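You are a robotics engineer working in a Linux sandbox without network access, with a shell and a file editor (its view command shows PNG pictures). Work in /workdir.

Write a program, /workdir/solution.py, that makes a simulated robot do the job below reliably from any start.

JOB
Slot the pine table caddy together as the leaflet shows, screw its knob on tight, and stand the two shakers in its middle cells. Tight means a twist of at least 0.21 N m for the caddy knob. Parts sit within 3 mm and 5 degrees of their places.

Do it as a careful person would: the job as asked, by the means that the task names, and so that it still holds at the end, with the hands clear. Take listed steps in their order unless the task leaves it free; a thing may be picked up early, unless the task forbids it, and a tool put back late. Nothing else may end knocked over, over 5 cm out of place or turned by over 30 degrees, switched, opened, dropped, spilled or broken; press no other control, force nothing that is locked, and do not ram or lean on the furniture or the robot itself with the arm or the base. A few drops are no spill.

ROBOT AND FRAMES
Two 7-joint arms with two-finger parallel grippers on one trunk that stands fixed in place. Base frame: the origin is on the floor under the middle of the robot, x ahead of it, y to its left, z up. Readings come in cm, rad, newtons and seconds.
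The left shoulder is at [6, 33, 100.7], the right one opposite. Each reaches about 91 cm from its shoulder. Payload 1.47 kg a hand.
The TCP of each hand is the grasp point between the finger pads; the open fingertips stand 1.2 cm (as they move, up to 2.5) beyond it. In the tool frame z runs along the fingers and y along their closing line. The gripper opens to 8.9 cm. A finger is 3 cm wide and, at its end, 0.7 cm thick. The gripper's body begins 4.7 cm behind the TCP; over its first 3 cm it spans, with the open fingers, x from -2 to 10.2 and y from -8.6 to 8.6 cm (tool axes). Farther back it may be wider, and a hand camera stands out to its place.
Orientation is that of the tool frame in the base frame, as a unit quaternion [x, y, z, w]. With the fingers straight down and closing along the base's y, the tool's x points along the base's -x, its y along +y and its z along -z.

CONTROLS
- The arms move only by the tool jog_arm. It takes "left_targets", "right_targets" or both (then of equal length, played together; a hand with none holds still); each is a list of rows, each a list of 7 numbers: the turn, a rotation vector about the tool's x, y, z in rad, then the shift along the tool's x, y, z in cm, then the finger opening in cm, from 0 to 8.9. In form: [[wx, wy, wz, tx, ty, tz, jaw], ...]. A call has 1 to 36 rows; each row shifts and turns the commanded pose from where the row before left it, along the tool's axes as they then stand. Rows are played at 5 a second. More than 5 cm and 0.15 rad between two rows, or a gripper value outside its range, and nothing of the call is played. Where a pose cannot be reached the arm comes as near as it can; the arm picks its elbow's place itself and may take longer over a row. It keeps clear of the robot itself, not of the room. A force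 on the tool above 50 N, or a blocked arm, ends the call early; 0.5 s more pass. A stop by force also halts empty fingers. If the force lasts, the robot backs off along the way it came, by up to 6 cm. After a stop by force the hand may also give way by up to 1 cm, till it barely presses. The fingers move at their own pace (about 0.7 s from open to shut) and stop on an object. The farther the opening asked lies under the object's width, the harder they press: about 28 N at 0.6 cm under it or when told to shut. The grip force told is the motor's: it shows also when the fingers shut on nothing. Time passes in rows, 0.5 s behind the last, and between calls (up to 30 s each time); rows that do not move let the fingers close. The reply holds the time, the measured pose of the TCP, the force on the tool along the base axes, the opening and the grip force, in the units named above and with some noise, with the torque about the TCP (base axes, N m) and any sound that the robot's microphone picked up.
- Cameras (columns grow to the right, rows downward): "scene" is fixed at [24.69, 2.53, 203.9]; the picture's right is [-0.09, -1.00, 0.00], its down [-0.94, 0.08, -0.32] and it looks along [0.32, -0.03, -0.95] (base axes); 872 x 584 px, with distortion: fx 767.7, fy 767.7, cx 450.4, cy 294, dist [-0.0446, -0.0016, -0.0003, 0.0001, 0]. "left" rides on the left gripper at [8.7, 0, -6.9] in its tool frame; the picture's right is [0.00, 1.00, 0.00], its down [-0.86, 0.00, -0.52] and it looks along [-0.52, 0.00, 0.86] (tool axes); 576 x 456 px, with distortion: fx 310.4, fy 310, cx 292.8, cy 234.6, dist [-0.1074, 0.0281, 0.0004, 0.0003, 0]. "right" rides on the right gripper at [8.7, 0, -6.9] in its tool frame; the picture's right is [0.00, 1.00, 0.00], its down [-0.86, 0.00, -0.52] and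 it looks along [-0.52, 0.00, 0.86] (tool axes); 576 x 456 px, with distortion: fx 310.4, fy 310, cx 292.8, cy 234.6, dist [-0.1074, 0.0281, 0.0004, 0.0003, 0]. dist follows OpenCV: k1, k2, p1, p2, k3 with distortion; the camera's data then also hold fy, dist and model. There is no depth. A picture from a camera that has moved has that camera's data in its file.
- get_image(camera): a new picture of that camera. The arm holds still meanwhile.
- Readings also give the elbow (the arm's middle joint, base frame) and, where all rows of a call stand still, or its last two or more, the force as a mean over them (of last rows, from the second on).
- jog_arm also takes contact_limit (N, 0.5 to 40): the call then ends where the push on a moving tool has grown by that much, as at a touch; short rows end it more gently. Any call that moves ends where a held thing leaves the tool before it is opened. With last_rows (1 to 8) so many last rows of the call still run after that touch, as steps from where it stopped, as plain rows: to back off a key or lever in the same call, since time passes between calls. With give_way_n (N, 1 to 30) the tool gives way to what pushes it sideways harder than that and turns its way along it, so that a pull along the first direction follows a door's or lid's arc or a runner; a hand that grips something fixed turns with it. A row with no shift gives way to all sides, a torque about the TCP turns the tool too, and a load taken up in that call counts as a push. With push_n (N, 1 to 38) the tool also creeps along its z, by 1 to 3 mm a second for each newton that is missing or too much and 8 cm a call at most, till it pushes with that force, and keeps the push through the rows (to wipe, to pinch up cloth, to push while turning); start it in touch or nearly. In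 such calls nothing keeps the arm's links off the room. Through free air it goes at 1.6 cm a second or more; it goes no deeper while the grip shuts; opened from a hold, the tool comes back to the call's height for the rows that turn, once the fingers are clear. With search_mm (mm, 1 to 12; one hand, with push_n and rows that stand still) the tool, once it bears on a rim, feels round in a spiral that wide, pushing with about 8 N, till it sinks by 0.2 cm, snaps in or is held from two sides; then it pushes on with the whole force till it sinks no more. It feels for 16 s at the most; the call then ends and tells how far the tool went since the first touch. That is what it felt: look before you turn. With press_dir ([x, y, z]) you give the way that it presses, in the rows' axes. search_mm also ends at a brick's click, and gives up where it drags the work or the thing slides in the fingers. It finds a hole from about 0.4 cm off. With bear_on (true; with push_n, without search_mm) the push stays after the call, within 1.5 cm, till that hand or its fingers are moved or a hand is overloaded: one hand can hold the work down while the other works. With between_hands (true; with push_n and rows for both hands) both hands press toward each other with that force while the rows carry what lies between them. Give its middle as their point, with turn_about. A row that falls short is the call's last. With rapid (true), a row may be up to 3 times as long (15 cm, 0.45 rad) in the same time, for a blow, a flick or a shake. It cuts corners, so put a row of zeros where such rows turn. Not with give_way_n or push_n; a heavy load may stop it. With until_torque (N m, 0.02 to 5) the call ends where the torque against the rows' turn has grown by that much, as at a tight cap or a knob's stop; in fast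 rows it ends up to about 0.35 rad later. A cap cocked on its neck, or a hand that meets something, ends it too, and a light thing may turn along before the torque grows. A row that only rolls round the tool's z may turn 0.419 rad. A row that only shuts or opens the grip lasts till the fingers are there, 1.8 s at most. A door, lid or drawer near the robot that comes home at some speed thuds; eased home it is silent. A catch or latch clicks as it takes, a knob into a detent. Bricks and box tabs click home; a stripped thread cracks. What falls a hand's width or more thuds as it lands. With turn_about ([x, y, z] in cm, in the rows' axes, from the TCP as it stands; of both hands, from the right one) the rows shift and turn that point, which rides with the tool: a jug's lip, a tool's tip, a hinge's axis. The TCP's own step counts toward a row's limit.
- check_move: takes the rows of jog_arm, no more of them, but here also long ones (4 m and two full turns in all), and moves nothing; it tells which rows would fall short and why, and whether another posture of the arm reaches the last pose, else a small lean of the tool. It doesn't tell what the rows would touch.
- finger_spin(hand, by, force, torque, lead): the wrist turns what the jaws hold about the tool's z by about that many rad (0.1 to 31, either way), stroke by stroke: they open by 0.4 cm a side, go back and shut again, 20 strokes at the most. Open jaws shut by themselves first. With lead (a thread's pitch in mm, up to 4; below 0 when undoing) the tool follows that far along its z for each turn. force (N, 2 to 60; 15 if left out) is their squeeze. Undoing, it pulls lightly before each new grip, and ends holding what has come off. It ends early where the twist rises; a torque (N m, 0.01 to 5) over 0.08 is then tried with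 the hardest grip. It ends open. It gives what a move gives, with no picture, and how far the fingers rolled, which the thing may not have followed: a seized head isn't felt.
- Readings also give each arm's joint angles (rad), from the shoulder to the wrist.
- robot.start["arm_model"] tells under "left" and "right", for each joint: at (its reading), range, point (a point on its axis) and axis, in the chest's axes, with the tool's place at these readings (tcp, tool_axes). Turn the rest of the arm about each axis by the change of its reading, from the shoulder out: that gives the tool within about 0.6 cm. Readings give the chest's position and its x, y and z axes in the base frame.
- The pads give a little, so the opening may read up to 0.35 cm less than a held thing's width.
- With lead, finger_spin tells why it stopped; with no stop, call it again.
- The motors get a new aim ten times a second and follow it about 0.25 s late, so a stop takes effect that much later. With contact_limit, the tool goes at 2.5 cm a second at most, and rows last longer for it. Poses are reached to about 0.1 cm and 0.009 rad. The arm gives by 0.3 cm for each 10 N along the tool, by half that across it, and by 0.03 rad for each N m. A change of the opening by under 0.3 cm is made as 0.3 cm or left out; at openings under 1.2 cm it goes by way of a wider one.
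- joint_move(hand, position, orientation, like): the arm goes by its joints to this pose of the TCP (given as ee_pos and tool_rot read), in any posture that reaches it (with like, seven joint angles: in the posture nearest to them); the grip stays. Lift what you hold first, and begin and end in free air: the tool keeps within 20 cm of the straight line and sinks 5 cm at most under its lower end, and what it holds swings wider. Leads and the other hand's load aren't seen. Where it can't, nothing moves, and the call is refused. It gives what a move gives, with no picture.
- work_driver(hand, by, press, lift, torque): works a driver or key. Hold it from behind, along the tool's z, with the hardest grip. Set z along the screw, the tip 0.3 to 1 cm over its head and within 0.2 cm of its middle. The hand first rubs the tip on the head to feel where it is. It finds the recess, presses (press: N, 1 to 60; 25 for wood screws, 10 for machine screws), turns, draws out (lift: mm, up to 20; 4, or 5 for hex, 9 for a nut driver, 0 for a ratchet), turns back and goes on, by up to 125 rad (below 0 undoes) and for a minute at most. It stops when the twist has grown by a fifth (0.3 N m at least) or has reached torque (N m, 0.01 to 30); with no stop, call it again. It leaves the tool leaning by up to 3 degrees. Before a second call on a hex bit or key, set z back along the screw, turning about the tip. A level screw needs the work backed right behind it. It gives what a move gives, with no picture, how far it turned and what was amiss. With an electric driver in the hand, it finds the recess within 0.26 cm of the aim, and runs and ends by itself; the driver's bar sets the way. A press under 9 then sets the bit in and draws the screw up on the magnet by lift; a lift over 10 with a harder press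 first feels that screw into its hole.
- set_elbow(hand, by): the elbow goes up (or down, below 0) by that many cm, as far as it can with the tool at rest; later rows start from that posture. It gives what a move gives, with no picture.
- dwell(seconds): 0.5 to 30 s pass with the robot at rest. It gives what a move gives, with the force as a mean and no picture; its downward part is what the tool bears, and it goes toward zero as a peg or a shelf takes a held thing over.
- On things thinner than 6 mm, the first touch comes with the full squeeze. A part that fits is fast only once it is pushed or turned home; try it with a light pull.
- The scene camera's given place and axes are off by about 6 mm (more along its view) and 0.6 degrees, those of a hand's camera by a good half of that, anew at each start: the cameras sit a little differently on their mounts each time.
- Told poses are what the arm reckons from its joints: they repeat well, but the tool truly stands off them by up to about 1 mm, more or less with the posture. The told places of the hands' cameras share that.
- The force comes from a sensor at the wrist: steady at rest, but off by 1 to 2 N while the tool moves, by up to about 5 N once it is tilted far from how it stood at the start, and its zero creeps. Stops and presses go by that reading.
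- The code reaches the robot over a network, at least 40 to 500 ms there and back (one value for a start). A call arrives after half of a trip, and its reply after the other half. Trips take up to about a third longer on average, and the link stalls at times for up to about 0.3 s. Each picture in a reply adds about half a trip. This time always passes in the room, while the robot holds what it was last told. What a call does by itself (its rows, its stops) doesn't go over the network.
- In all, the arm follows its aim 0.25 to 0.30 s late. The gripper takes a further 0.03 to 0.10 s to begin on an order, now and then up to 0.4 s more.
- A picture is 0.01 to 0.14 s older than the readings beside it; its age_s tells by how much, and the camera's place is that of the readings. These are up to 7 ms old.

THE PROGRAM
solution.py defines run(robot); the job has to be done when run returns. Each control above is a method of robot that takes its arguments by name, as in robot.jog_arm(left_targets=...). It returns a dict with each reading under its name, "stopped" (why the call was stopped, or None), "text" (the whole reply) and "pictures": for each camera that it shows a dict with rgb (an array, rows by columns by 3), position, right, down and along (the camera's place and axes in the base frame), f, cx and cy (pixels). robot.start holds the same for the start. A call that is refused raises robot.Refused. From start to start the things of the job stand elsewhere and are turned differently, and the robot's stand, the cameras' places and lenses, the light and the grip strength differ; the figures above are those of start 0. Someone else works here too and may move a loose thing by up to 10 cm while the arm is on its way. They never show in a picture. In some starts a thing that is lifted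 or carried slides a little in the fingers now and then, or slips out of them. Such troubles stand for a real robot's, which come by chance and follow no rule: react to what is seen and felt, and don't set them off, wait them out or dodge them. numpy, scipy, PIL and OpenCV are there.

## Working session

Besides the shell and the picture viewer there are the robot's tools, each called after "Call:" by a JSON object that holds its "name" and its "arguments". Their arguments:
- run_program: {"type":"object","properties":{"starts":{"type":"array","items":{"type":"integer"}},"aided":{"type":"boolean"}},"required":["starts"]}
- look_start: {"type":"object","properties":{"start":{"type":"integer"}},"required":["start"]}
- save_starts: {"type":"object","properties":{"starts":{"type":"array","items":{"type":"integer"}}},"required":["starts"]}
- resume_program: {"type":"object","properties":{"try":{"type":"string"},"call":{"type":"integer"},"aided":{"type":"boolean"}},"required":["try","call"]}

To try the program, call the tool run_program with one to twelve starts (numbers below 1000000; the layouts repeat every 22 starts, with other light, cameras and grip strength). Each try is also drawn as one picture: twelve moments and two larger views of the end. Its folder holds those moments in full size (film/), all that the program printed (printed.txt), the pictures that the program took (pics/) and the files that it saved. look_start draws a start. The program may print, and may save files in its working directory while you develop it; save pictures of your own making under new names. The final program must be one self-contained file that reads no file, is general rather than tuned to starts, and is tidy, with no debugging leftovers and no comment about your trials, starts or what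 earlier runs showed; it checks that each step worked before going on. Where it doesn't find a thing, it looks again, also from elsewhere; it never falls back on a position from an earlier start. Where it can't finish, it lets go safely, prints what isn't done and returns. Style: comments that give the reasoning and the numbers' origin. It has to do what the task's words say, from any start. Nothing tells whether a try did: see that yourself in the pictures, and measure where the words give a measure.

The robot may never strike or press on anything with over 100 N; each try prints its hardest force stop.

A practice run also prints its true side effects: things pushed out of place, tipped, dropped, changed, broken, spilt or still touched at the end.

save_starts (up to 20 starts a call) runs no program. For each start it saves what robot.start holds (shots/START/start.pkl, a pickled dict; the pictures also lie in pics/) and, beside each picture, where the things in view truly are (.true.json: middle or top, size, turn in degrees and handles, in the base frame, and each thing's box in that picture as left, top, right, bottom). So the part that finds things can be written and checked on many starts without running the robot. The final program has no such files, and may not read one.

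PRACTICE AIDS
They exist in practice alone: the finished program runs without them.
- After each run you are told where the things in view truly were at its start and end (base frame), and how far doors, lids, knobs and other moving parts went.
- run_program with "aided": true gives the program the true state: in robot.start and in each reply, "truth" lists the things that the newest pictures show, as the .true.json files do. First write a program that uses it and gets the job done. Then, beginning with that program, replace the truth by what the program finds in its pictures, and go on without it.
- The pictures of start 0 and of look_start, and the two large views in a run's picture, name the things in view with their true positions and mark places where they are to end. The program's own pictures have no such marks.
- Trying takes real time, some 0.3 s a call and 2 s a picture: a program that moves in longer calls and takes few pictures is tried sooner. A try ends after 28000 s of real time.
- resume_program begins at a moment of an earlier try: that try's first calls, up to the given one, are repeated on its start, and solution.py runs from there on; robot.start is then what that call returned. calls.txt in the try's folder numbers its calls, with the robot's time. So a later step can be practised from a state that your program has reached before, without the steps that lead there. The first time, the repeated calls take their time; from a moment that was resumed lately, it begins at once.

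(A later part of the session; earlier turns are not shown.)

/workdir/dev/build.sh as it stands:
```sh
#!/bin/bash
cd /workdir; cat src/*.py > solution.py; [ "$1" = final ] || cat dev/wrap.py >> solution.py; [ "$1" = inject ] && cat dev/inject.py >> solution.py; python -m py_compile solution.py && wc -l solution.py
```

```bash
cd /workdir && sed -n 120,520p src/70_handling.py
```

```text
def grips(body):
    """The ways to take a thing that leave it room in front of the palm."""
    if body.shapes is FLOOR:
        return list(upright_grips(body))
    if is_turned(body):
        ways = upright_grips(body) if stands(body) else [
            *lying_grips(body), *(end_grips(body) if body.shapes is KNOB else [])]
    elif body.tipped:
        ways = [*top_grips(body), *rim_grips(body), *flat_grips(body)]
    else:
        ways = top_grips(body)
    return [g for g in ways if (body.distance(g.pose.out(PALM[:, :3])) - PALM[:, 3]).min() > 0.2]


def carried(grip, move):
    """The grip, moved along with what it is on."""
    away = grip.away if grip.away is EZ else move.R @ grip.away
    return grip._replace(pose=move @ grip.pose, point=move.out(grip.point), away=away)


def over_top(pose, body):
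    """The tool's pose raised till the fingertips can pass over the body."""
    tips = (pose.carry(hand_balls(1.0)) @ vec(0, 0, 1, -1)).min()
    return pose.moved(EZ * (body.top() + SAFE + 0.4 - tips))


def before(grip, body):
    """Where the hand stands before it comes in for a grip."""
    return over_top(grip.pose, body) if grip.away is EZ else grip.pose.moved(5.5 * grip.away)


def fingertips_on(point, yaw, tilt):
    """The tool pose at which the shut fingertips touch a level face at this point."""
    R = tool_axes(yaw, tilt)
    return Frame(point - fingertip(0) * R[:, 2] + 1.5 * np.sin(tilt) * EZ, R)


class Handling(Crew):

    def __init__(self, robot):
        super().__init__(robot)
        self.shunned = []       # tool poses at which a grip has failed

    def crowding(self, arm, pose, gaps, ignore, away=EZ):
        """How tight it is round a hand that comes in to this pose; infinite if too tight."""
        poses = [pose.moved(away * back) for back in (0, 2, 4)]
        if away is not EZ:
            poses += [pose.moved(5.5 * away + rise * EZ) for rise in (0, 3, 6)]
        room = self.scene.clearance(np.vstack([arm.balls(*poses, gap=gap) for gap in gaps]), ignore)
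        return np.inf if room < 0.08 else 0.5 / (min(room, 2) + 0.2)

    def risen(self, arm, pose):
        """The pose, raised till the fingers have room to open fully."""
        for _ in range(10):
            balls = np.vstack([arm.balls(pose, gap=gap) for gap in (3, 5, 7, OPEN)])
            if self.scene.clearance(balls) > 0.6:
                break
            pose = pose.moved(EZ)
        return pose

    def best_goal(self, arm, body, in_hand, width, goals, limit=np.inf):
        """The goal that suits an arm holding the body in this way, as (cost, goal)."""
        back, best = in_hand.inverse(), (limit, None)
        poses = [goal.pose.world() @ back for goal in goals]
        costs = (arm.strain(poses, [goal.entry + 1 for goal in goals])
                 + [goal.cost for goal in goals] + self.whim(len(goals)))
        load = self.scene.family(body)
        for i in np.argsort(costs)[:30]:
            if costs[i] + 0.2 >= best[0]:
                break
            cost = costs[i] + self.crowding(arm, poses[i], (width, width + 1.2), load)
            if cost < best[0]:
                best = cost, goals[i]
        return best

    def onward(self, arm, body, grip, goals, limit=np.inf):
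        """The cost of bringing the body to a goal with this grip; infinite if over the limit."""
        in_hand = grip.pose.inverse() @ body.world()
        cost, goal = self.best_goal(arm, body, in_hand, grip.width, goals, limit)
        if not goal:
            return np.inf
        # If the arm can't follow the way there, it has to swing the load high up.
        way = arm.path(grip.pose, goal.pose.world().moved(EZ * goal.entry) @ in_hand.inverse())
        return cost + 4 * (arm.follow(arm.posture(grip.pose), way) is None)

    def plan(self, body, goals):
        """The arm and grip that suit both the thing's place and one of the goals, or None."""
        choices, options = grips(body), []
        hands = np.array([g.pose.carry(hand_balls(round(g.width, 1))) for g in choices])
        room = self.scene.room(hands[..., :3].reshape(-1, 3), [body]) - hands[..., 3].ravel()
        choices = list(itertools.compress(choices, room.reshape(len(hands), -1).min(1) > 0))
        shunned = [3 * sum(np.all(np.less(g.pose.apart(p), (2.5, 20 * DEG))) for p in self.shunned)
                   for g in choices]
        for arm in self.arms * bool(choices):
            costs = arm.strain([g.pose for g in choices], 3) + self.whim(len(choices)) + shunned
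            options += [(g.cost + cost, arm, g) for g, cost in zip(choices, costs)]
        limit, best = 30.0, None
        for cost, arm, grip in sorted(options, key=lambda option: option[0]):
            if cost + 0.4 >= limit:
                break
            cost += self.crowding(arm, grip.pose, (grip.width, grip.opening), [body], grip.away)
            if cost < limit and body.parent is None:    # it has to show when the hand is over it
                cost += 5 * self.scene.hidden(body, before(grip, body).out(CAMERA)) ** 2
            if cost + 0.2 < limit:
                cost += min(self.onward(arm, body, grip, goals, limit - cost - 0.1),
                            HAND_OVER if body.tipped and body in self.scene.boards else np.inf)
                if cost < limit:
                    limit, best = cost, (arm, grip)
        return best

    def take(self, body, goals):
        """Pick a thing up in a way that suits the goals. Returns the arm, or None if none does."""
        for arm in self.arms:
            if arm.held is body:
                return arm
        unseen = False
        for _ in range(7):
            if self.doubtful:
                self.take_stock()
            choice = self.plan(body, goals())
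            if not choice:
                return None
            arm, grip = choice
            if arm is not self.worker:
                self.withdraw(arm.other)
                self.worker = arm
            # Look once more with the fingers just clear of it: someone may have moved it meanwhile.
            believed = body.world()
            if grip.away is EZ:
                self.travel(arm, arm.leaned(self.risen(arm, before(grip, body))), OPEN)
            else:
                self.travel(arm, arm.leaned(before(grip, body)), grip.opening)
            view = self.look(arm)
            if self.scene.floor in self.doubtful:
                raise Trouble("the caddy floor has been moved")
            if not self.sees(body, [view], 0.5 if body.tipped else 1.0):
                # Either it has been moved, or the rack that it stands in.
                self.shunned.append(grip.pose)
                if body.parent and unseen:
                    self.lose(body)
                self.scene.forget(body.chain()[-1])
                self.take_stock()
                unseen = True
                continue
            self.doubtful.discard(body)
            if not self.doubtful and np.all(np.less(body.world().apart(believed), (0.8, 8 * DEG))):
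                grip = carried(grip, body.world() @ believed.inverse())
                if self.close_on(arm, grip):
                    arm.hold(body, grip.point)
                    self.scene.missed.pop(body, None)
                    self.fallen.discard(body)
                    arm.go(arm.leaned(arm.tool.moved(2.5 * EZ)), pace=1.5)
                    return arm
        raise Trouble(f"the {body.name} couldn't be taken")

    def close_on(self, arm, grip):
        """Come in round a thing and shut the fingers; says whether they have it."""
        hover = grip.pose.moved(grip.away * ((arm.tool.t - grip.pose.t) @ grip.away))
        arm.jaw = grip.opening
        arm.go(arm.path(arm.tool.world(), arm.leaned(hover)))
        arm.move(arm.path(hover, grip.pose), pace=0.5, contact_limit=6)
        if arm.at(grip.pose, 0.3, 2 * DEG):
            arm.set_jaw(0)
            if -0.4 < arm.gap - grip.width < 0.3 and arm.gap > 0.3:
                return True
            arm.jaw = grip.opening
        arm.move(arm.path(arm.tool.world(), hover))
        self.shunned.append(grip.pose)
        return False

    def plan_drag(self, board):
        """How to draw a board into the open and nearer, as (arm, tool pose, shift)."""
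        scene, pose, options = self.scene, board.world(), []
        rim = pose.out(board.balls[:, :3])
        if min(rack.distance(rim).min() for rack in (scene.long_rack, scene.short_rack)) < 0.3:
            raise Trouble(f"the {board.name} is out of reach, and its rack would slide with it")
        rim = rim + 0.4 * EZ    # raised off what it rests on
        rim = rim[scene.room(rim, [board]) > 0]
        upper = board.middle() + board.high[1] * EZ
        tools = [fingertips_on(upper + x * pose.R[:, 0], yaw * DEG, tilt * DEG)
                 for x in (0, -4, 4) for yaw in range(0, 360, 45) for tilt in (0, 15, 30, 45)]
        for length, turn in itertools.product((5, 2.5), range(0, 360, 15)):
            shift = length * spin(turn * DEG) @ EX
            way = rim + np.linspace(0, 1, 16)[:, None, None] * shift
            grazes = (scene.room(way.reshape(-1, 3), [board]) < -0.05).reshape(16, -1).any(0).sum()
            if grazes < 6 and (scene.mat.into(board.middle() + shift)[0] > -13 or shift[0] > -1):
                room = np.minimum(scene.room(way[-1], [board, scene.mat]), 3)
                gain = room.min() + 5 * room.mean() - 0.4 * shift[0] - 0.5 * grazes - self.whim()
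                for arm in self.arms:
                    costs = arm.strain(tools, 4) + arm.strain(stack(tools).moved(shift), 4)
                    options += [(cost - gain, arm, tool, shift)
                                for cost, tool in zip(costs, tools) if cost < np.inf]
        for _, arm, tool, shift in sorted(options, key=lambda option: option[0]):
            if all(self.crowding(arm, tool.moved(share * shift), [0], [board]) < 1.5
                   for share in (0, 0.5, 1)):
                return arm, tool, shift
        raise Trouble(f"the {board.name} is out of reach")

    def drag(self, board):
        """Move a board that can't be taken as it lies: the pads grip it better than the table."""
        arm, tool, shift = self.plan_drag(board)
        self.withdraw(arm.other)
        self.travel(arm, arm.leaned(over_top(tool, board)), 0)
        arm.feel(tool.moved(-1.5 * EZ), 5, 0.3, 2)
        start = arm.tool.world()
        arm.move(arm.path(start, start.moved(shift)), pace=0.6, push_n=7)
        board.put(board.world().moved(shift))
        self.let_go_of_all()
        self.lose(board)
        self.take_stock()

    def plan_meeting(self, giver, goals):
        """Where the other hand can take over the held board, as (giver's pose, taker's grip).
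        It takes it so that it can go on to a goal; failing that, by an end, to hand it back."""
        scene, taker, board = self.scene, giver.other, giver.held
        offers, giving = [], giver.tool.carry(hand_balls(round(giver.gap + 1, 1)))
        for grip in grips(board):
            if grip.width < grip.opening - 2 < 2:
                room = between(giving, grip.pose.carry(hand_balls(round(grip.opening, 1))))
                in_hand = grip.pose.inverse() @ board.world()
                if room > 1:
                    cost, _ = self.best_goal(taker, board, in_hand, grip.width, goals)
                    in_way = max(9 - norm(in_hand.out(board.high * EZ)), 0)
                    offers.append((grip.cost + 4 / min(room, 4) + min(cost, HAND_OVER + 2 + in_way),
                                   carried(grip, giver.tool.inverse())))
        # The board is tried in all attitudes, over the cutting board's near half, above the caddy.
        places = [scene.mat.out((x, 0, z)) * [1, 0, 1] + y * EY
                  for x in (-12, -5) for y in (-8, 0, 8, 16) for z in (17, 23)]
        attitudes = [spin(yaw * DEG) @ rot(EY * pitch * DEG) @ rot(EX * roll * DEG)
                     for yaw in range(0, 360, 30) for pitch in (0, -25, 25, -55, 55)
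                     for roll in range(0, 360, 30)]
        poses = stack([Frame(p - R @ board.pivot, R) @ giver.in_hand().inverse()
                       for p in places for R in attitudes])
        strains = giver.strain(poses) + 0.05 * (poses.t[:, 2] - scene.top())
        easy = np.argsort(strains)[:1500]
        poses, strains, options = Frame(poses.t[easy], poses.R[easy]), strains[easy], []
        for cost, grip in sorted(offers, key=lambda offer: offer[0])[:120]:
            costs = cost + strains + self.whim(len(easy)) + np.maximum(
                *(taker.strain(poses @ grip.pose.moved(back * grip.away)) for back in (0, 8)))
            options += [(costs[i], Frame(poses.t[i], poses.R[i]), grip)
                        for i in np.argsort(costs)[:8]]
        for cost, pose, grip in sorted(options, key=lambda option: option[0]):
            if cost == np.inf:
                break
            taking = pose @ grip.pose
            ready = taking @ Frame(-8 * EZ)
            giving = giver.swept(pose, pose @ Frame(-6 * EZ))
            coming = taker.balls(*(ready.moved(up * EZ) for up in (0, 4, 8, 12)), gap=grip.opening)
            both = np.vstack([giving, coming, taker.balls(taking)])
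            if (scene.clearance(both, [board]) > SAFE + 0.5
                    and between(coming, giver.swept(pose)) > APART + 0.3
                    and between(giver.balls(pose)[-4:], taker.balls(taking)) > APART
                    and between(giver.balls(pose), taker.balls(taking)[-4:]) > APART):
                return pose, grip
        raise Trouble(f"there is no way to pass the {board.name} to the other hand")

    def hand_over(self, giver, goals):
        """Pass the held board to the other hand; returns that arm."""
        taker, board = giver.other, giver.held
        self.withdraw(taker)
        self.withdraw(giver)
        self.sight_held(giver, [giver.look()])
        board.tipped = True
        pose, grip = self.plan_meeting(giver, goals)
        grip = carried(grip, giver.in_hand().inverse())
        self.travel(giver, pose)
        self.travel(taker, (board.world() @ grip.pose) @ Frame(-8 * EZ), grip.opening)
        # The taker goes by its own camera, since the two arms don't quite agree.
        seen = new_board(board.name, board.shapes)
        seen.put(board.world())
        seen.tipped = True
        self.scene.known.remove(board)
        shown = self.sees(seen, [taker.look()], 0.7)
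        self.scene.known.append(board)
        grip = carried(grip, seen.world())
        if not shown or not self.close_on(taker, grip):
            raise Trouble(f"the {taker.side} hand didn't get hold of the {board.name}")
        giver.let_go().put(seen.world())
        taker.hold(board, grip.point)
        giver.jaw = min(round(giver.gap + 2, 1), OPEN)
        giver.move(giver.path(giver.tool.world(), giver.tool @ Frame(-6 * EZ)), pace=1.5)
        self.withdraw(giver)
        self.worker = taker
        return taker

    def choose(self, arm, goals, limit=np.inf):
        """The best of the goals for the thing as it now sits in the fingers, or None."""
        return self.best_goal(arm, arm.held, arm.in_hand(), arm.gap, goals, limit)[1]

    def sight_held(self, arm, views):
        """Find how the held thing sits in the fingers: it can slide and swing between the pads."""
        scene, body, pinch = self.scene, arm.held, arm.pinch
        others, believed, results = scene.besides([body]), poses_of([pinch, body]), []
        slants = [0] if body is scene.floor else (0, -12, 12, -24, 24, -36, 36, -48, 48)
        for slant, drop in itertools.product(slants, np.arange(0, min(arm.sag(), 3), 1.3)):
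            put_back(believed)
            pinch.nudge(np.r_[-drop * pinch.world().R[2] * (1, 0, 1), EY * slant * DEG])
            if body is scene.floor:     # it hangs level, but turns about its round post
                ranges = {2: (0.75, 0.15), 5: (8 * DEG, 0.5 * DEG)}
                for _ in range(2):
                    sweep(views, [body], others, body, ranges, 30)
                scene.adjust(views, [body], {body: vec(0.15, 0.15, 0.3, DEG, DEG, 5 * DEG)})
            else:
                if arm.gap > 4.2:   # what is held by its edges may have squared itself to the pads
                    sweep(views, [body], others, pinch, {2: (0.6, 0.2), 3: (14 * DEG, DEG)}, 24)
                ranges = {0: (1, 0.125), 2: (1, 0.125), 4: (6 * DEG, DEG)}
                sweep(views, [body], others, pinch, ranges, 24)
                scene.adjust(views, [body], {pinch: arm.leeway()})
            score = scene.scores[body][0] - 0.004 * abs(slant) - 0.02 * drop
            results.append((score, poses_of([pinch, body])))
            if score > 0.55:
                break
        score, best = max(results, key=lambda result: result[0])
        put_back(best if score > 0.8 * SHOWN else believed)
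        return score

    def release(self, arm):
        """Open the fingers as far as there is room, and rise clear of the thing."""
        body = arm.let_go()
        for room in (2.4, 1.8, 1.2):
            arm.jaw = min(round(arm.gap + room, 1), OPEN)
            if self.scene.clearance(arm.balls(gap=arm.jaw), [body]) > 0.4:
                break
        start = arm.tool.world()
        arm.move(arm.path(start, self.risen(arm, over_top(start, body))), pace=1.5)
        arm.set_jaw(OPEN)

    def let_go_of_all(self):
        """Open the hands that carry nothing, and lift them clear."""
        for arm in sorted(self.arms, key=lambda a: -a.tool.t[2]):
            if not arm.held and arm.jaw != OPEN:
                arm.jaw = max(arm.jaw, round(min(arm.gap + 1.5, OPEN), 1))
                above = self.risen(arm, arm.tool.moved(5.5 * EZ))
                arm.move(arm.path(arm.tool.world(), above), pace=2)
                arm.set_jaw(OPEN)

    def regroup(self):
        """After trouble: see how a load now hangs before it is moved, get clear and take stock."""
        for arm in self.arms:
            if arm.held:
                self.sight_held(arm, [arm.look(), arm.other.look()])
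        self.let_go_of_all()
        self.take_stock()

    def set_down(self, body, goals):
        """Carry a thing to one of some places on the table; says whether any could be reached."""
        arm = self.take(body, goals)
        goal = arm and self.choose(arm, goals())
        if not goal:
            return False

        def over(rise):
            return goal.pose.moved(EZ * rise) @ arm.in_hand().inverse()

        self.travel(arm, arm.leaned(over(arm.sag() + 0.8)))
        self.sight_held(arm, [self.look(arm)])
        # The table is felt for, as the thing may have slid in the fingers unseen.
        arm.feel(arm.leaned(over(1.7)), 6, 0.5, 0.5)
        if arm.feel(over(-1), 4, 0.4, 1.3) > 1.8:
            raise Trouble(f"the {body.name} met something above the table")
        self.release(arm)
        if stands(body):
            body.put(Frame(np.r_[body.t[:2], goal.pose.t[2]], swing(body.R[:, 2], EZ) @ body.R))
        if not self.sees(body, [self.look(arm)]):
            self.lose(body)
            self.take_stock()
        self.doubtful.discard(body)
        return True

    # -- fitting parts into the caddy

    def post_watcher(self, arm, goal):
        """Have the free hand watch from the side, where the working hand's camera is blind."""
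        watcher, body, seat = arm.other, arm.held, goal.pose.world()
        target = seat.t + EZ * (goal.entry + 1)
        lowest = seat @ arm.in_hand().inverse()
        highest, lift = lowest.moved(EZ * (goal.entry + 5)), EZ * (goal.entry + 0.5)
        avoid = np.vstack([arm.swept(), arm.swept(lowest, highest, gap=OPEN)])
        hand = Body("hand", hand_shapes(round(arm.gap, 1)), lowest.t + lift, lowest.R)
        foot = body.balls[np.argsort(body.balls[:, 2])[:len(body.balls) // 3], :3]
        foot = seat.out(foot * [1, 1, 0.5]) + lift
        # The own camera looks along a board; for a round thing, toward the hand's far side.
        blind = unit((target - hand.out(CAMERA)) * [1, 1, 0]) if is_turned(body) else seat.R[:, 0]

        def merit(eye):
            end_on = abs(unit((target - eye) * [1, 1, 0]) @ blind)
            return 1 - 0.5 * hand.hides(eye, foot).mean() - max(end_on - 0.7, 0)

        _, pose = self.vantage(watcher, target, (45, 35, 55, 27), 25, avoid, merit)
        # A hand that already has a good view stays where it is.
        camera = watcher.tool @ Frame(CAMERA, rot(-EY * CAMERA_TILT))
        up, aside, ahead = camera.into(target)
        in_picture = ahead < 35 and abs(aside) < 0.4 * ahead and -0.2 < up / ahead < 0.45
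        if (in_picture and watcher.jaw == OPEN and merit(camera.t) > 0.8
                and self.is_free(watcher, watcher.tool, avoid)):
            return
        self.travel(watcher, pose or watcher.rest, OPEN)

    def sight_caddy(self, arm):
```

```bash
cd /workdir && awk 'length>100' src/*.py; dev/build.sh final && python dev/lint.py solution.py; rm -rf /tmp/src_028; cp -r src /tmp/src_028
```

```text
3073 solution.py
unused edges _eye
unused vantage _eye
once __matmul__
```

Call:
{"name": "run_program", "arguments": {"starts": [138,139,140,141,142,143,144,145,146,147,148,159]}}

```text
start 138: the program ran to its end; ended at 844 s after 350 calls; force stops 0; side effects: none; picture: runs/028_start138/film.png
truly, at the start (base frame, cm): caddy floor middle [70.5, 6.8, 79.7], turned -9.0 degrees; side rail middle [69.0, 35.0, 78.0], turned 0.0 degrees; side rail middle [69.0, 29.0, 78.0], turned 0.0 degrees; cross board middle [74.5, -8.4, 78.2], turned 0.0 degrees; cross board middle [74.5, -13.6, 78.2], turned 0.0 degrees; cross board middle [74.5, -18.8, 78.2], turned 0.0 degrees; cross board middle [74.5, -24.0, 78.2], turned 0.0 degrees; middle rail middle [69.0, 41.0, 78.8], turned 0.0 degrees; salt shaker middle [59.0, -11.0, 79.5], turned -90.0 degrees; pepper shaker middle [66.4, -30.2, 78.3], turned 167.0 degrees; caddy knob middle [52.3, 1.9, 75.5], turned -178.0 degrees; green cutting board middle [69.0, 9.0, 74.1], turned -90.0 degrees; long board rack middle [69.0, 35.0, 75.7], turned -90.0 degrees
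truly, at the end (base frame, cm): caddy floor middle [61.7, 8.5, 79.7], turned -91.0 degrees; side rail middle [54.9, 8.5, 77.9], turned -91.0 degrees; side rail middle [68.5, 8.4, 77.9], turned -91.0 degrees; cross board middle [61.8, 18.7, 79.1], turned -1.0 degrees; cross board middle [61.7, 11.9, 79.1], turned -1.0 degrees; cross board middle [61.7, 5.1, 79.1], turned -1.0 degrees; cross board middle [61.7, -1.8, 79.1], turned 0.0 degrees; middle rail middle [61.7, 8.4, 79.7], turned -91.0 degrees; salt shaker middle [65.3, 8.5, 80.9], turned -51.0 degrees; pepper shaker middle [58.2, 8.5, 80.9], turned 137.0 degrees; caddy knob middle [61.7, 8.5, 86.9], turned -102.0 degrees; long board rack middle [69.0, 35.0, 75.7], turned -90.0 degrees
The caddy is done.

start 139: the program ran to its end; ended at 773 s after 355 calls; force stops 0; side effects: none; picture: runs/028_start139/film.png
truly, at the start (base frame, cm): caddy floor middle [71.7, 13.5, 79.7], turned -2.0 degrees; side rail middle [69.8, 35.3, 78.0], turned 0.0 degrees; side rail middle [69.8, 29.3, 78.0], turned 0.0 degrees; cross board middle [75.5, -8.0, 78.2], turned 0.0 degrees; cross board middle [75.6, -13.2, 78.2], turned 0.0 degrees; cross board middle [75.6, -18.4, 78.2], turned 0.0 degrees; cross board middle [75.6, -23.6, 78.2], turned 0.0 degrees; middle rail middle [69.8, 41.3, 78.8], turned 0.0 degrees; salt shaker middle [59.2, -5.8, 79.5], turned -11.0 degrees; pepper shaker middle [62.4, -18.9, 79.5], turned 83.0 degrees; caddy knob middle [62.3, -24.9, 76.1], turned -60.0 degrees
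truly, at the end (base frame, cm): caddy floor middle [62.8, 11.4, 79.7], turned -91.0 degrees; side rail middle [56.0, 11.4, 77.9], turned -90.0 degrees; side rail middle [69.6, 11.3, 77.9], turned -90.0 degrees; cross board middle [62.9, 21.6, 79.1], turned 0.0 degrees; cross board middle [62.9, 14.8, 79.1], turned 0.0 degrees; cross board middle [62.8, 8.0, 79.1], turned 0.0 degrees; cross board middle [62.8, 1.1, 79.1], turned 0.0 degrees; middle rail middle [62.8, 11.3, 79.7], turned -91.0 degrees; salt shaker middle [66.3, 11.4, 80.9], turned 23.0 degrees; pepper shaker middle [59.2, 11.4, 80.9], turned 162.0 degrees; caddy knob middle [62.8, 11.4, 86.9], turned -86.0 degrees; long board rack middle [69.8, 35.4, 75.7], turned -90.0 degrees
The caddy is done.

start 140: the program ran to its end; ended at 764 s after 339 calls; force stops 0; side effects: none; picture: runs/028_start140/film.png
truly, at the start (base frame, cm): caddy floor middle [74.2, -0.1, 79.7], turned -91.0 degrees; side rail middle [69.7, 26.0, 78.0], turned -1.0 degrees; side rail middle [69.6, 20.0, 78.0], turned -1.0 degrees; cross board middle [74.4, -17.5, 78.2], turned -1.0 degrees; cross board middle [74.3, -22.7, 78.2], turned -1.0 degrees; cross board middle [74.2, -27.9, 78.2], turned -1.0 degrees; cross board middle [74.1, -33.1, 78.2], turned -1.0 degrees; middle rail middle [69.8, 32.0, 78.8], turned -1.0 degrees; salt shaker middle [58.8, -19.8, 79.5], turned -91.0 degrees; pepper shaker middle [61.7, -40.7, 78.3], turned -105.0 degrees; caddy knob middle [54.0, -6.5, 76.1], turned 84.0 degrees
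truly, at the end (base frame, cm): caddy floor middle [62.3, 4.8, 79.7], turned -91.0 degrees; side rail middle [55.5, 4.9, 77.9], turned -91.0 degrees; side rail middle [69.0, 4.6, 77.9], turned -91.0 degrees; cross board middle [62.5, 15.0, 79.1], turned -1.0 degrees; cross board middle [62.3, 8.2, 79.1], turned -1.0 degrees; cross board middle [62.2, 1.4, 79.1], turned -1.0 degrees; cross board middle [62.1, -5.4, 79.1], turned -1.0 degrees; middle rail middle [62.3, 4.7, 79.7], turned -91.0 degrees; salt shaker middle [65.8, 4.7, 80.9], turned -62.0 degrees; pepper shaker middle [58.7, 4.9, 80.9], turned -117.0 degrees; caddy knob middle [62.3, 4.8, 86.9], turned -94.0 degrees; long board rack middle [69.7, 26.0, 75.7], turned -91.0 degrees; short board rack middle [74.2, -25.4, 75.7], turned -91.0 degrees
The caddy is done.

start 141: the program ran to its end; ended at 833 s after 410 calls; force stops 0; side effects: none; picture: runs/028_start141/film.png
truly, at the start (base frame, cm): caddy floor middle [74.2, 12.8, 79.7], turned -90.0 degrees; side rail middle [69.3, 38.8, 78.0], turned 0.0 degrees; side rail middle [69.3, 32.8, 78.0], turned 0.0 degrees; cross board middle [74.6, -4.7, 78.2], turned 0.0 degrees; cross board middle [74.6, -9.9, 78.2], turned 0.0 degrees; cross board middle [74.5, -15.1, 78.2], turned 0.0 degrees; cross board middle [74.5, -20.3, 78.2], turned 0.0 degrees; middle rail middle [69.3, 44.8, 78.8], turned 0.0 degrees; salt shaker middle [59.2, 10.2, 79.5], turned 98.0 degrees; pepper shaker middle [53.6, -6.4, 79.5], turned 98.0 degrees; caddy knob middle [58.2, 26.0, 76.1], turned 17.0 degrees; short board rack middle [74.6, -12.5, 75.7], turned -90.0 degrees
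truly, at the end (base frame, cm): caddy floor middle [61.9, 10.9, 79.7], turned -90.0 degrees; side rail middle [55.1, 10.9, 77.9], turned -90.0 degrees; side rail middle [68.7, 10.9, 77.9], turned -90.0 degrees; cross board middle [61.9, 21.1, 79.1], turned 0.0 degrees; cross board middle [61.9, 14.3, 79.1], turned 0.0 degrees; cross board middle [61.8, 7.5, 79.1], turned 0.0 degrees; cross board middle [61.8, 0.6, 79.1], turned -180.0 degrees; middle rail middle [61.8, 10.9, 79.7], turned -90.0 degrees; salt shaker middle [58.3, 10.9, 80.9], turned 138.0 degrees; pepper shaker middle [65.5, 10.9, 80.9], turned 142.0 degrees; caddy knob middle [61.9, 10.9, 86.9], turned 117.0 degrees; long board rack middle [69.3, 38.8, 75.7], turned -90.0 degrees
slot in cross board 4: the cross board slipped out of the fingers
The caddy is done.

start 142: the program ran to its end; ended at 826 s after 392 calls; force stops 0; side effects: none; picture: runs/028_start142/film.png
truly, at the start (base frame, cm): caddy floor middle [74.1, 14.4, 79.7], turned -92.0 degrees; side rail middle [69.8, 40.5, 78.0], turned -2.0 degrees; side rail middle [69.7, 34.5, 78.0], turned -2.0 degrees; cross board middle [74.1, -3.0, 78.2], turned -2.0 degrees; cross board middle [74.0, -8.2, 78.2], turned -2.0 degrees; cross board middle [73.9, -13.4, 78.2], turned -2.0 degrees; cross board middle [73.7, -18.6, 78.2], turned -2.0 degrees; middle rail middle [70.0, 46.5, 78.8], turned -2.0 degrees; salt shaker middle [60.7, -1.7, 79.5], turned 11.0 degrees; pepper shaker middle [57.9, -10.2, 79.5], turned 121.0 degrees; caddy knob middle [55.6, 17.7, 76.1], turned 120.0 degrees; short board rack middle [73.9, -10.8, 75.7], turned -92.0 degrees
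truly, at the end (base frame, cm): caddy floor middle [61.7, 12.9, 79.7], turned -92.0 degrees; side rail middle [54.9, 13.1, 77.9], turned -92.0 degrees; side rail middle [68.5, 12.7, 77.9], turned -92.0 degrees; cross board middle [62.1, 23.1, 79.1], turned -2.0 degrees; cross board middle [61.8, 16.3, 79.1], turned -2.0 degrees; cross board middle [61.6, 9.5, 79.1], turned -2.0 degrees; cross board middle [61.4, 2.7, 79.1], turned -1.0 degrees; middle rail middle [61.7, 12.9, 79.7], turned -92.0 degrees; salt shaker middle [65.3, 12.8, 80.9], turned 49.0 degrees; pepper shaker middle [58.2, 13.1, 80.9], turned 179.0 degrees; caddy knob middle [61.7, 12.9, 86.9], turned -95.0 degrees; long board rack middle [69.8, 40.5, 75.7], turned -92.0 degrees
lay the caddy floor ready: the caddy floor has been moved
The caddy is done.

start 143: the program ran to its end; ended at 712 s after 337 calls; force stops 0; side effects: none; picture: runs/028_start143/film.png
truly, at the start (base frame, cm): caddy floor middle [68.3, 11.6, 79.7], turned 177.0 degrees; side rail middle [69.2, 32.4, 78.0], turned 0.0 degrees; side rail middle [69.2, 26.4, 78.0], turned 0.0 degrees; cross board middle [74.9, -11.0, 78.2], turned 0.0 degrees; cross board middle [75.0, -16.2, 78.2], turned 0.0 degrees; cross board middle [75.0, -21.4, 78.2], turned 0.0 degrees; cross board middle [75.0, -26.6, 78.2], turned 0.0 degrees; middle rail middle [69.2, 38.4, 78.8], turned 0.0 degrees; salt shaker middle [62.2, -7.5, 79.5], turned -170.0 degrees; pepper shaker middle [63.9, -32.4, 78.3], turned 50.0 degrees; caddy knob middle [56.6, -29.9, 75.5], turned -119.0 degrees
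truly, at the end (base frame, cm): caddy floor middle [61.8, 9.7, 79.7], turned 90.0 degrees; side rail middle [55.0, 9.7, 77.9], turned -90.0 degrees; side rail middle [68.6, 9.7, 77.9], turned -90.0 degrees; cross board middle [61.7, 19.9, 79.1], turned 0.0 degrees; cross board middle [61.7, 13.1, 79.1], turned 0.0 degrees; cross board middle [61.7, 6.3, 79.1], turned 0.0 degrees; cross board middle [61.7, -0.5, 79.1], turned 0.0 degrees; middle rail middle [61.7, 9.7, 79.7], turned -90.0 degrees; salt shaker middle [65.3, 9.7, 80.9], turned -109.0 degrees; pepper shaker middle [58.2, 9.7, 80.9], turned 23.0 degrees; caddy knob middle [61.8, 9.7, 86.9], turned -90.0 degrees; long board rack middle [69.2, 32.4, 75.7], turned -90.0 degrees
The caddy is done.

start 144: the program ran to its end; ended at 692 s after 350 calls; force stops 0; side effects: none; picture: runs/028_start144/film.png
truly, at the start (base frame, cm): caddy floor middle [74.0, 9.0, 79.7], turned -90.0 degrees; side rail middle [69.0, 35.0, 78.0], turned 0.0 degrees; side rail middle [69.0, 29.0, 78.0], turned 0.0 degrees; cross board middle [74.5, -8.4, 78.2], turned 0.0 degrees; cross board middle [74.5, -13.6, 78.2], turned 0.0 degrees; cross board middle [74.5, -18.8, 78.2], turned 0.0 degrees; cross board middle [74.5, -24.0, 78.2], turned 0.0 degrees; middle rail middle [69.0, 41.0, 78.8], turned 0.0 degrees; salt shaker middle [59.7, -1.4, 79.5], turned -142.0 degrees; pepper shaker middle [65.7, -30.5, 78.3], turned -33.0 degrees; caddy knob middle [56.3, -23.6, 76.1], turned 118.0 degrees
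truly, at the end (base frame, cm): caddy floor middle [61.8, 8.5, 79.7], turned -90.0 degrees; side rail middle [55.0, 8.6, 77.9], turned -90.0 degrees; side rail middle [68.6, 8.5, 77.9], turned -90.0 degrees; cross board middle [61.8, 18.8, 79.1], turned 0.0 degrees; cross board middle [61.8, 12.0, 79.1], turned 0.0 degrees; cross board middle [61.8, 5.2, 79.1], turned 0.0 degrees; cross board middle [61.7, -1.6, 79.1], turned -1.0 degrees; middle rail middle [61.8, 8.6, 79.7], turned -90.0 degrees; salt shaker middle [65.3, 8.5, 80.9], turned -92.0 degrees; pepper shaker middle [58.3, 8.6, 80.9], turned -55.0 degrees; caddy knob middle [61.8, 8.5, 86.9], turned -91.0 degrees; long board rack middle [69.0, 35.0, 75.7], turned -90.0 degrees
The caddy is done.

start 145: the program ran to its end; ended at 765 s after 373 calls; force stops 0; side effects: none; picture: runs/028_start145/film.png
truly, at the start (base frame, cm): caddy floor middle [73.4, 9.3, 79.7], turned -91.0 degrees; side rail middle [68.9, 35.4, 78.0], turned -1.0 degrees; side rail middle [68.8, 29.4, 78.0], turned -1.0 degrees; cross board middle [73.5, -8.1, 78.2], turned -1.0 degrees; cross board middle [73.4, -13.3, 78.2], turned -1.0 degrees; cross board middle [73.3, -18.5, 78.2], turned -1.0 degrees; cross board middle [73.2, -23.7, 78.2], turned -1.0 degrees; middle rail middle [69.1, 41.4, 78.8], turned -1.0 degrees; salt shaker middle [58.0, 5.4, 79.5], turned 166.0 degrees; pepper shaker middle [57.7, -24.9, 79.5], turned 37.0 degrees; caddy knob middle [54.9, -3.8, 76.1], turned 107.0 degrees; green cutting board middle [68.4, 9.4, 74.1], turned -91.0 degrees
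truly, at the end (base frame, cm): caddy floor middle [61.2, 8.1, 79.7], turned -92.0 degrees; side rail middle [54.4, 8.3, 77.9], turned -91.0 degrees; side rail middle [68.0, 7.9, 77.9], turned -91.0 degrees; cross board middle [61.5, 18.3, 79.1], turned -2.0 degrees; cross board middle [61.3, 11.5, 79.1], turned -2.0 degrees; cross board middle [61.1, 4.7, 79.1], turned -2.0 degrees; cross board middle [61.0, -2.1, 79.1], turned -1.0 degrees; middle rail middle [61.2, 8.1, 79.7], turned -91.0 degrees; salt shaker middle [64.8, 8.1, 80.9], turned -165.0 degrees; pepper shaker middle [57.7, 8.2, 80.9], turned 55.0 degrees; caddy knob middle [61.2, 8.1, 86.9], turned -89.0 degrees; long board rack middle [68.9, 35.5, 75.7], turned -91.0 degrees
The caddy is done.

start 146: the program ran to its end; ended at 703 s after 343 calls; force stops 0; side effects: none; picture: runs/028_start146/film.png
truly, at the start (base frame, cm): caddy floor middle [65.8, 9.3, 79.7], turned -87.0 degrees; side rail middle [69.0, 35.0, 78.0], turned 0.0 degrees; side rail middle [69.0, 29.0, 78.0], turned 0.0 degrees; cross board middle [74.5, -8.4, 78.2], turned 0.0 degrees; cross board middle [74.5, -13.6, 78.2], turned 0.0 degrees; cross board middle [74.5, -18.8, 78.2], turned 0.0 degrees; cross board middle [74.5, -24.0, 78.2], turned 0.0 degrees; middle rail middle [69.0, 41.0, 78.8], turned 0.0 degrees; salt shaker middle [59.0, -11.0, 79.5], turned -90.0 degrees; pepper shaker middle [59.0, -26.2, 79.5], turned 46.0 degrees; caddy knob middle [51.3, -18.5, 75.6], turned -140.0 degrees; short board rack middle [74.5, -16.2, 75.7], turned -90.0 degrees
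truly, at the end (base frame, cm): caddy floor middle [61.9, 8.5, 79.7], turned -91.0 degrees; side rail middle [55.1, 8.6, 77.9], turned -91.0 degrees; side rail middle [68.7, 8.3, 77.9], turned -91.0 degrees; cross board middle [62.1, 18.6, 79.1], turned -1.0 degrees; cross board middle [62.0, 11.8, 79.1], turned -1.0 degrees; cross board middle [61.8, 5.0, 79.1], turned -1.0 degrees; cross board middle [61.7, -1.8, 79.1], turned -1.0 degrees; middle rail middle [61.9, 8.4, 79.7], turned -91.0 degrees; salt shaker middle [65.3, 8.4, 80.9], turned -51.0 degrees; pepper shaker middle [58.3, 8.5, 80.9], turned 20.0 degrees; caddy knob middle [61.9, 8.5, 86.9], turned -135.0 degrees; long board rack middle [69.0, 35.0, 75.7], turned -90.0 degrees
The caddy is done.

start 147: the program ran to its end; ended at 826 s after 395 calls; force stops 0; side effects: none; picture: runs/028_start147/film.png
truly, at the start (base frame, cm): caddy floor middle [74.2, -3.1, 79.7], turned -89.0 degrees; side rail middle [68.6, 22.8, 78.0], turned 1.0 degrees; side rail middle [68.7, 16.8, 78.0], turned 1.0 degrees; cross board middle [75.0, -20.4, 78.2], turned 1.0 degrees; cross board middle [75.1, -25.6, 78.2], turned 1.0 degrees; cross board middle [75.2, -30.8, 78.2], turned 1.0 degrees; cross board middle [75.3, -36.0, 78.2], turned 1.0 degrees; middle rail middle [68.5, 28.8, 78.8], turned 1.0 degrees; salt shaker middle [58.5, -18.0, 79.5], turned -137.0 degrees; pepper shaker middle [61.4, -41.5, 78.3], turned 4.0 degrees; caddy knob middle [55.4, -4.3, 76.1], turned 61.0 degrees
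truly, at the end (base frame, cm): caddy floor middle [62.0, -5.3, 79.7], turned -89.0 degrees; side rail middle [55.2, -5.4, 77.9], turned 91.0 degrees; side rail middle [68.8, -5.2, 77.9], turned -89.0 degrees; cross board middle [61.9, 4.9, 79.1], turned 1.0 degrees; cross board middle [62.0, -1.9, 79.1], turned 1.0 degrees; cross board middle [62.1, -8.7, 79.1], turned 1.0 degrees; cross board middle [62.2, -15.5, 79.1], turned 1.0 degrees; middle rail middle [62.0, -5.3, 79.7], turned -89.0 degrees; salt shaker middle [65.6, -5.3, 80.9], turned -155.0 degrees; pepper shaker middle [58.5, -5.2, 80.9], turned -16.0 degrees; caddy knob middle [62.0, -5.3, 86.9], turned 59.0 degrees; long board rack middle [68.6, 22.8, 75.7], turned -89.0 degrees; short board rack middle [75.2, -28.3, 75.7], turned -89.0 degrees
slot in side rail 2: the side rail slipped out of the fingers
The caddy is done.

start 148: the program ran to its end; ended at 870 s after 389 calls; force stops 0; side effects: none; picture: runs/028_start148/film.png
truly, at the start (base frame, cm): caddy floor middle [73.4, 8.0, 79.7], turned 86.0 degrees; side rail middle [70.5, 32.9, 78.0], turned -1.0 degrees; side rail middle [70.4, 26.9, 78.0], turned -1.0 degrees; cross board middle [75.3, -10.6, 78.2], turned -1.0 degrees; cross board middle [75.3, -15.8, 78.2], turned -1.0 degrees; cross board middle [75.2, -21.0, 78.2], turned -1.0 degrees; cross board middle [75.1, -26.2, 78.2], turned -1.0 degrees; middle rail middle [70.6, 38.9, 78.8], turned -1.0 degrees; salt shaker middle [61.5, -11.2, 79.5], turned -173.0 degrees; pepper shaker middle [53.5, -24.7, 79.5], turned -129.0 degrees; caddy knob middle [56.2, 11.0, 76.1], turned -134.0 degrees
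truly, at the end (base frame, cm): caddy floor middle [62.7, 8.4, 79.7], turned 88.0 degrees; side rail middle [55.9, 8.6, 77.9], turned -92.0 degrees; side rail middle [69.5, 8.2, 77.9], turned -92.0 degrees; cross board middle [63.1, 18.6, 79.1], turned -2.0 degrees; cross board middle [62.8, 11.8, 79.1], turned -2.0 degrees; cross board middle [62.6, 5.0, 79.1], turned -2.0 degrees; cross board middle [62.4, -1.8, 79.1], turned -2.0 degrees; middle rail middle [62.7, 8.4, 79.7], turned -92.0 degrees; salt shaker middle [66.3, 8.3, 80.9], turned -128.0 degrees; pepper shaker middle [59.2, 8.5, 80.9], turned -170.0 degrees; caddy knob middle [62.7, 8.4, 86.9], turned 51.0 degrees; long board rack middle [70.5, 32.7, 75.7], turned -90.0 degrees
lay the caddy floor ready: the knob slipped out of the fingers
stand shaker 1 in its cell: the shaker slipped out of the fingers
The caddy is done.

start 159: the program ran to its end; ended at 1053 s after 185 calls; force stops 0; side effects: none; picture: runs/028_start159/film.png
truly, at the start (base frame, cm): caddy floor middle [75.2, 17.7, 79.7], turned -8.0 degrees; side rail middle [68.9, 38.8, 78.0], turned -1.0 degrees; side rail middle [68.8, 32.8, 78.0], turned -1.0 degrees; cross board middle [73.5, -4.7, 78.2], turned -1.0 degrees; cross board middle [73.4, -9.9, 78.2], turned -1.0 degrees; cross board middle [73.3, -15.1, 78.2], turned -1.0 degrees; cross board middle [73.2, -20.3, 78.2], turned -1.0 degrees; middle rail middle [69.0, 44.8, 78.8], turned -1.0 degrees; salt shaker middle [70.4, 3.3, 79.5], turned -150.0 degrees; pepper shaker middle [55.1, -0.9, 79.5], turned 167.0 degrees; caddy knob middle [51.9, -30.1, 74.9], turned -42.0 degrees
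truly, at the end (base frame, cm): caddy floor middle [75.2, 17.7, 79.7], turned -8.0 degrees; side rail middle [68.9, 38.8, 78.0], turned -1.0 degrees; side rail middle [68.8, 32.8, 78.0], turned -1.0 degrees; cross board middle [73.5, -4.7, 78.2], turned -1.0 degrees; cross board middle [73.4, -9.9, 78.2], turned -1.0 degrees; cross board middle [73.3, -15.1, 78.2], turned -1.0 degrees; cross board middle [73.2, -20.3, 78.2], turned -1.0 degrees; middle rail middle [69.0, 44.8, 78.8], turned -1.0 degrees; salt shaker middle [88.2, 1.2, 75.4], turned -6.0 degrees; pepper shaker middle [59.0, -9.4, 79.5], turned 165.0 degrees; caddy knob middle [51.9, -30.1, 74.9], turned -42.0 degrees; long board rack middle [68.9, 38.8, 75.7], turned -91.0 degrees
lay the caddy floor ready: the shaker slipped out of the fingers
lay the caddy floor ready: the shaker is nowhere to be seen
lay the caddy floor ready: the shaker is nowhere to be seen
lay the caddy floor ready: the shaker is nowhere to be seen
lay the caddy floor ready: the shaker is nowhere to be seen
lay the caddy floor ready: the shaker is nowhere to be seen
lay the caddy floor ready: the shaker is nowhere to be seen
Not done: lay the caddy floor ready; slot in side rail 1; slot in side rail 2; slot in cross board 1; slot in cross board 2; slot in cross board 3; slot in cross board 4; slot in the middle rail; put the knob on the post; screw the knob tight; stand shaker 1 in its cell; stand shaker 2 in its cell; see that shaker 1 has stayed in place
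```

View /workdir/runs/028_start159/film.png

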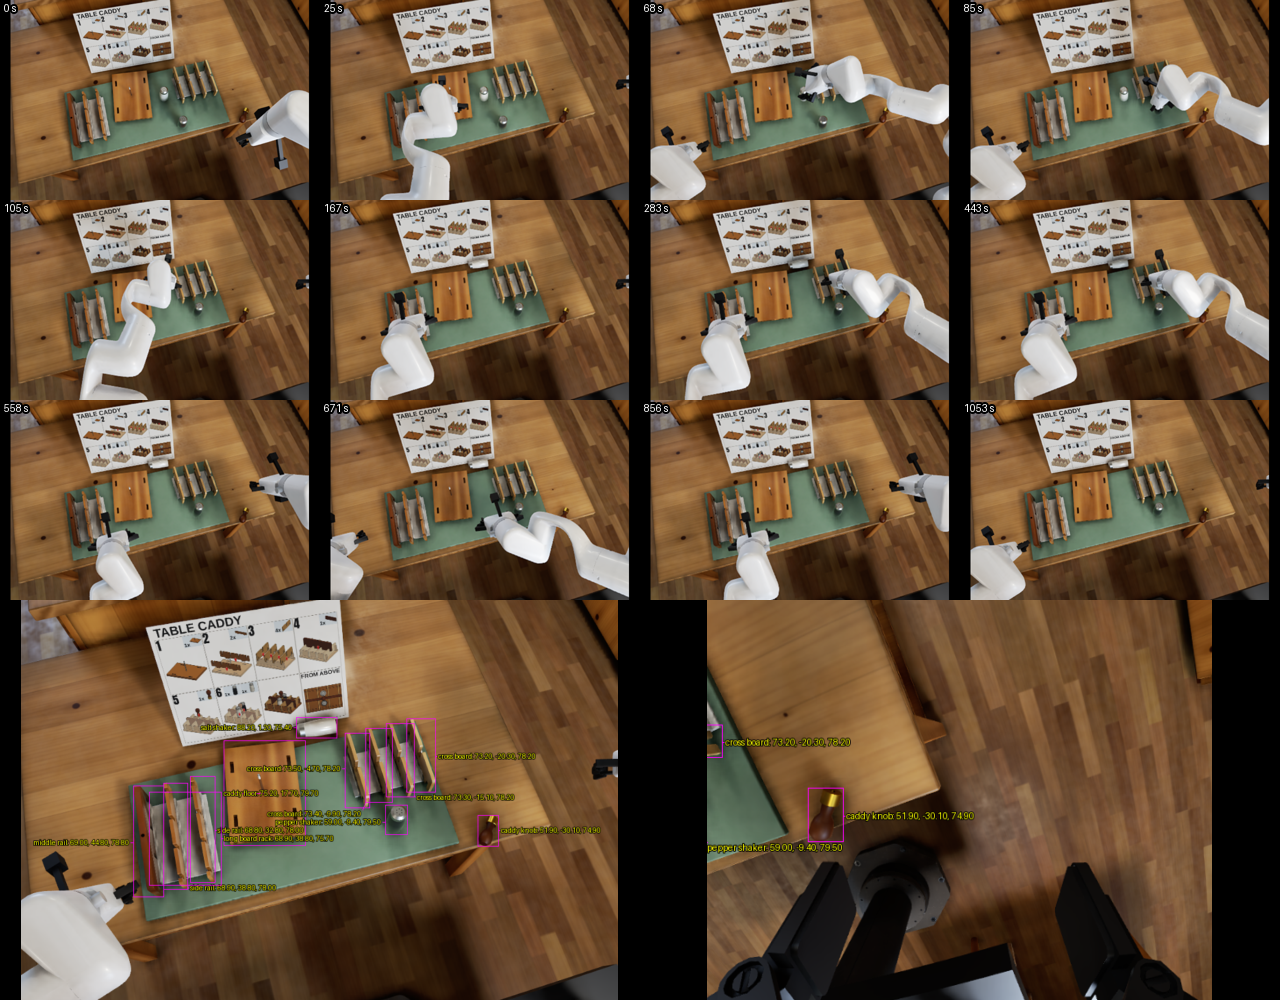

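```bash
cd /workdir; head -90 runs/028_start159/calls.txt | cut -c1-170; ls runs/028_start159/pics | head -80
```

```text
1 3.3 s joint_move
2 7.6 s joint_move
3 7.8 s get_image
4 8.2 s get_image
5 17.2 s jog_arm
6 21.5 s jog_arm
7 21.7 s get_image
8 25.2 s jog_arm
9 25.5 s get_image
10 29.0 s jog_arm
11 29.2 s get_image
12 34.0 s jog_arm
13 34.2 s get_image
14 37.7 s jog_arm
15 41.9 s jog_arm
16 42.1 s get_image
17 45.7 s jog_arm
18 45.9 s get_image
19 49.5 s jog_arm
20 49.7 s get_image
21 52.9 s jog_arm
22 53.1 s get_image
23 68.3 s jog_arm
24 71.0 s jog_arm
25 71.3 s get_image
26 73.3 s jog_arm
27 76.8 s jog_arm
28 78.8 s jog_arm
29 80.5 s jog_arm
30 83.3 s jog_arm
31 84.8 s jog_arm
32 85.1 s get_image
33 87.2 s jog_arm
34 89.4 s jog_arm
35 92.2 s jog_arm
36 93.5 s jog_arm
37 93.8 s get_image
38 98.8 s jog_arm
39 102.7 s jog_arm
40 102.9 s get_image
41 104.9 s jog_arm
42 108.5 s jog_arm
43 110.4 s jog_arm
44 112.2 s jog_arm
45 114.8 s jog_arm
46 116.1 s dwell
47 118.5 s jog_arm
48 120.0 s jog_arm
49 122.7 s jog_arm
50 122.9 s get_image
51 126.2 s jog_arm
52 126.5 s get_image
53 129.7 s jog_arm
54 129.9 s get_image
55 132.0 s jog_arm
56 132.3 s get_image
57 166.5 s jog_arm
58 168.7 s jog_arm
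59 169.0 s get_image
60 172.2 s joint_move
61 174.2 s jog_arm
62 174.4 s get_image
63 207.5 s jog_arm
64 207.7 s get_image
65 210.9 s jog_arm
66 211.1 s get_image
67 245.0 s jog_arm
68 245.2 s get_image
69 248.2 s jog_arm
70 248.4 s get_image
71 251.2 s jog_arm
72 251.4 s get_image
73 283.5 s jog_arm
74 283.7 s get_image
75 286.0 s jog_arm
76 286.2 s get_image
77 288.9 s jog_arm
78 289.2 s get_image
79 291.3 s jog_arm
80 291.5 s get_image
81 325.4 s jog_arm
82 328.4 s jog_arm
83 328.6 s get_image
84 331.2 s jog_arm
85 331.4 s get_image
86 335.5 s jog_arm
87 335.7 s get_image
88 368.9 s joint_move
89 370.9 s jog_arm
90 371.1 s get_image
000_left.json
000_left.png
000_right.json
000_right.png
000_scene.json
000_scene.png
004_left.json
004_left.png
005_right.json
005_right.png
009_left.json
009_left.png
012_left.json
012_left.png
014_left.json
014_left.png
017_left.json
017_left.png
021_right.json
021_right.png
023_right.json
023_right.png
026_right.json
026_right.png
028_right.json
028_right.png
032_right.json
032_right.png
042_right.json
042_right.png
048_right.json
048_right.png
052_left.json
052_left.png
065_left.json
065_left.png
068_right.json
068_right.png
070_right.json
070_right.png
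072_right.json
072_right.png
076_left.json
076_left.png
079_right.json
079_right.png
082_left.json
082_left.png
084_right.json
084_right.png
087_left.json
087_left.png
089_left.json
089_left.png
091_right.json
091_right.png
094_left.json
094_left.png
096_right.json
096_right.png
098_right.json
098_right.png
100_right.json
100_right.png
104_left.json
104_left.png
106_left.json
106_left.png
108_right.json
108_right.png
112_left.json
112_left.png
114_right.json
114_right.png
117_left.json
117_left.png
119_right.json
119_right.png
122_left.json
122_left.png
```

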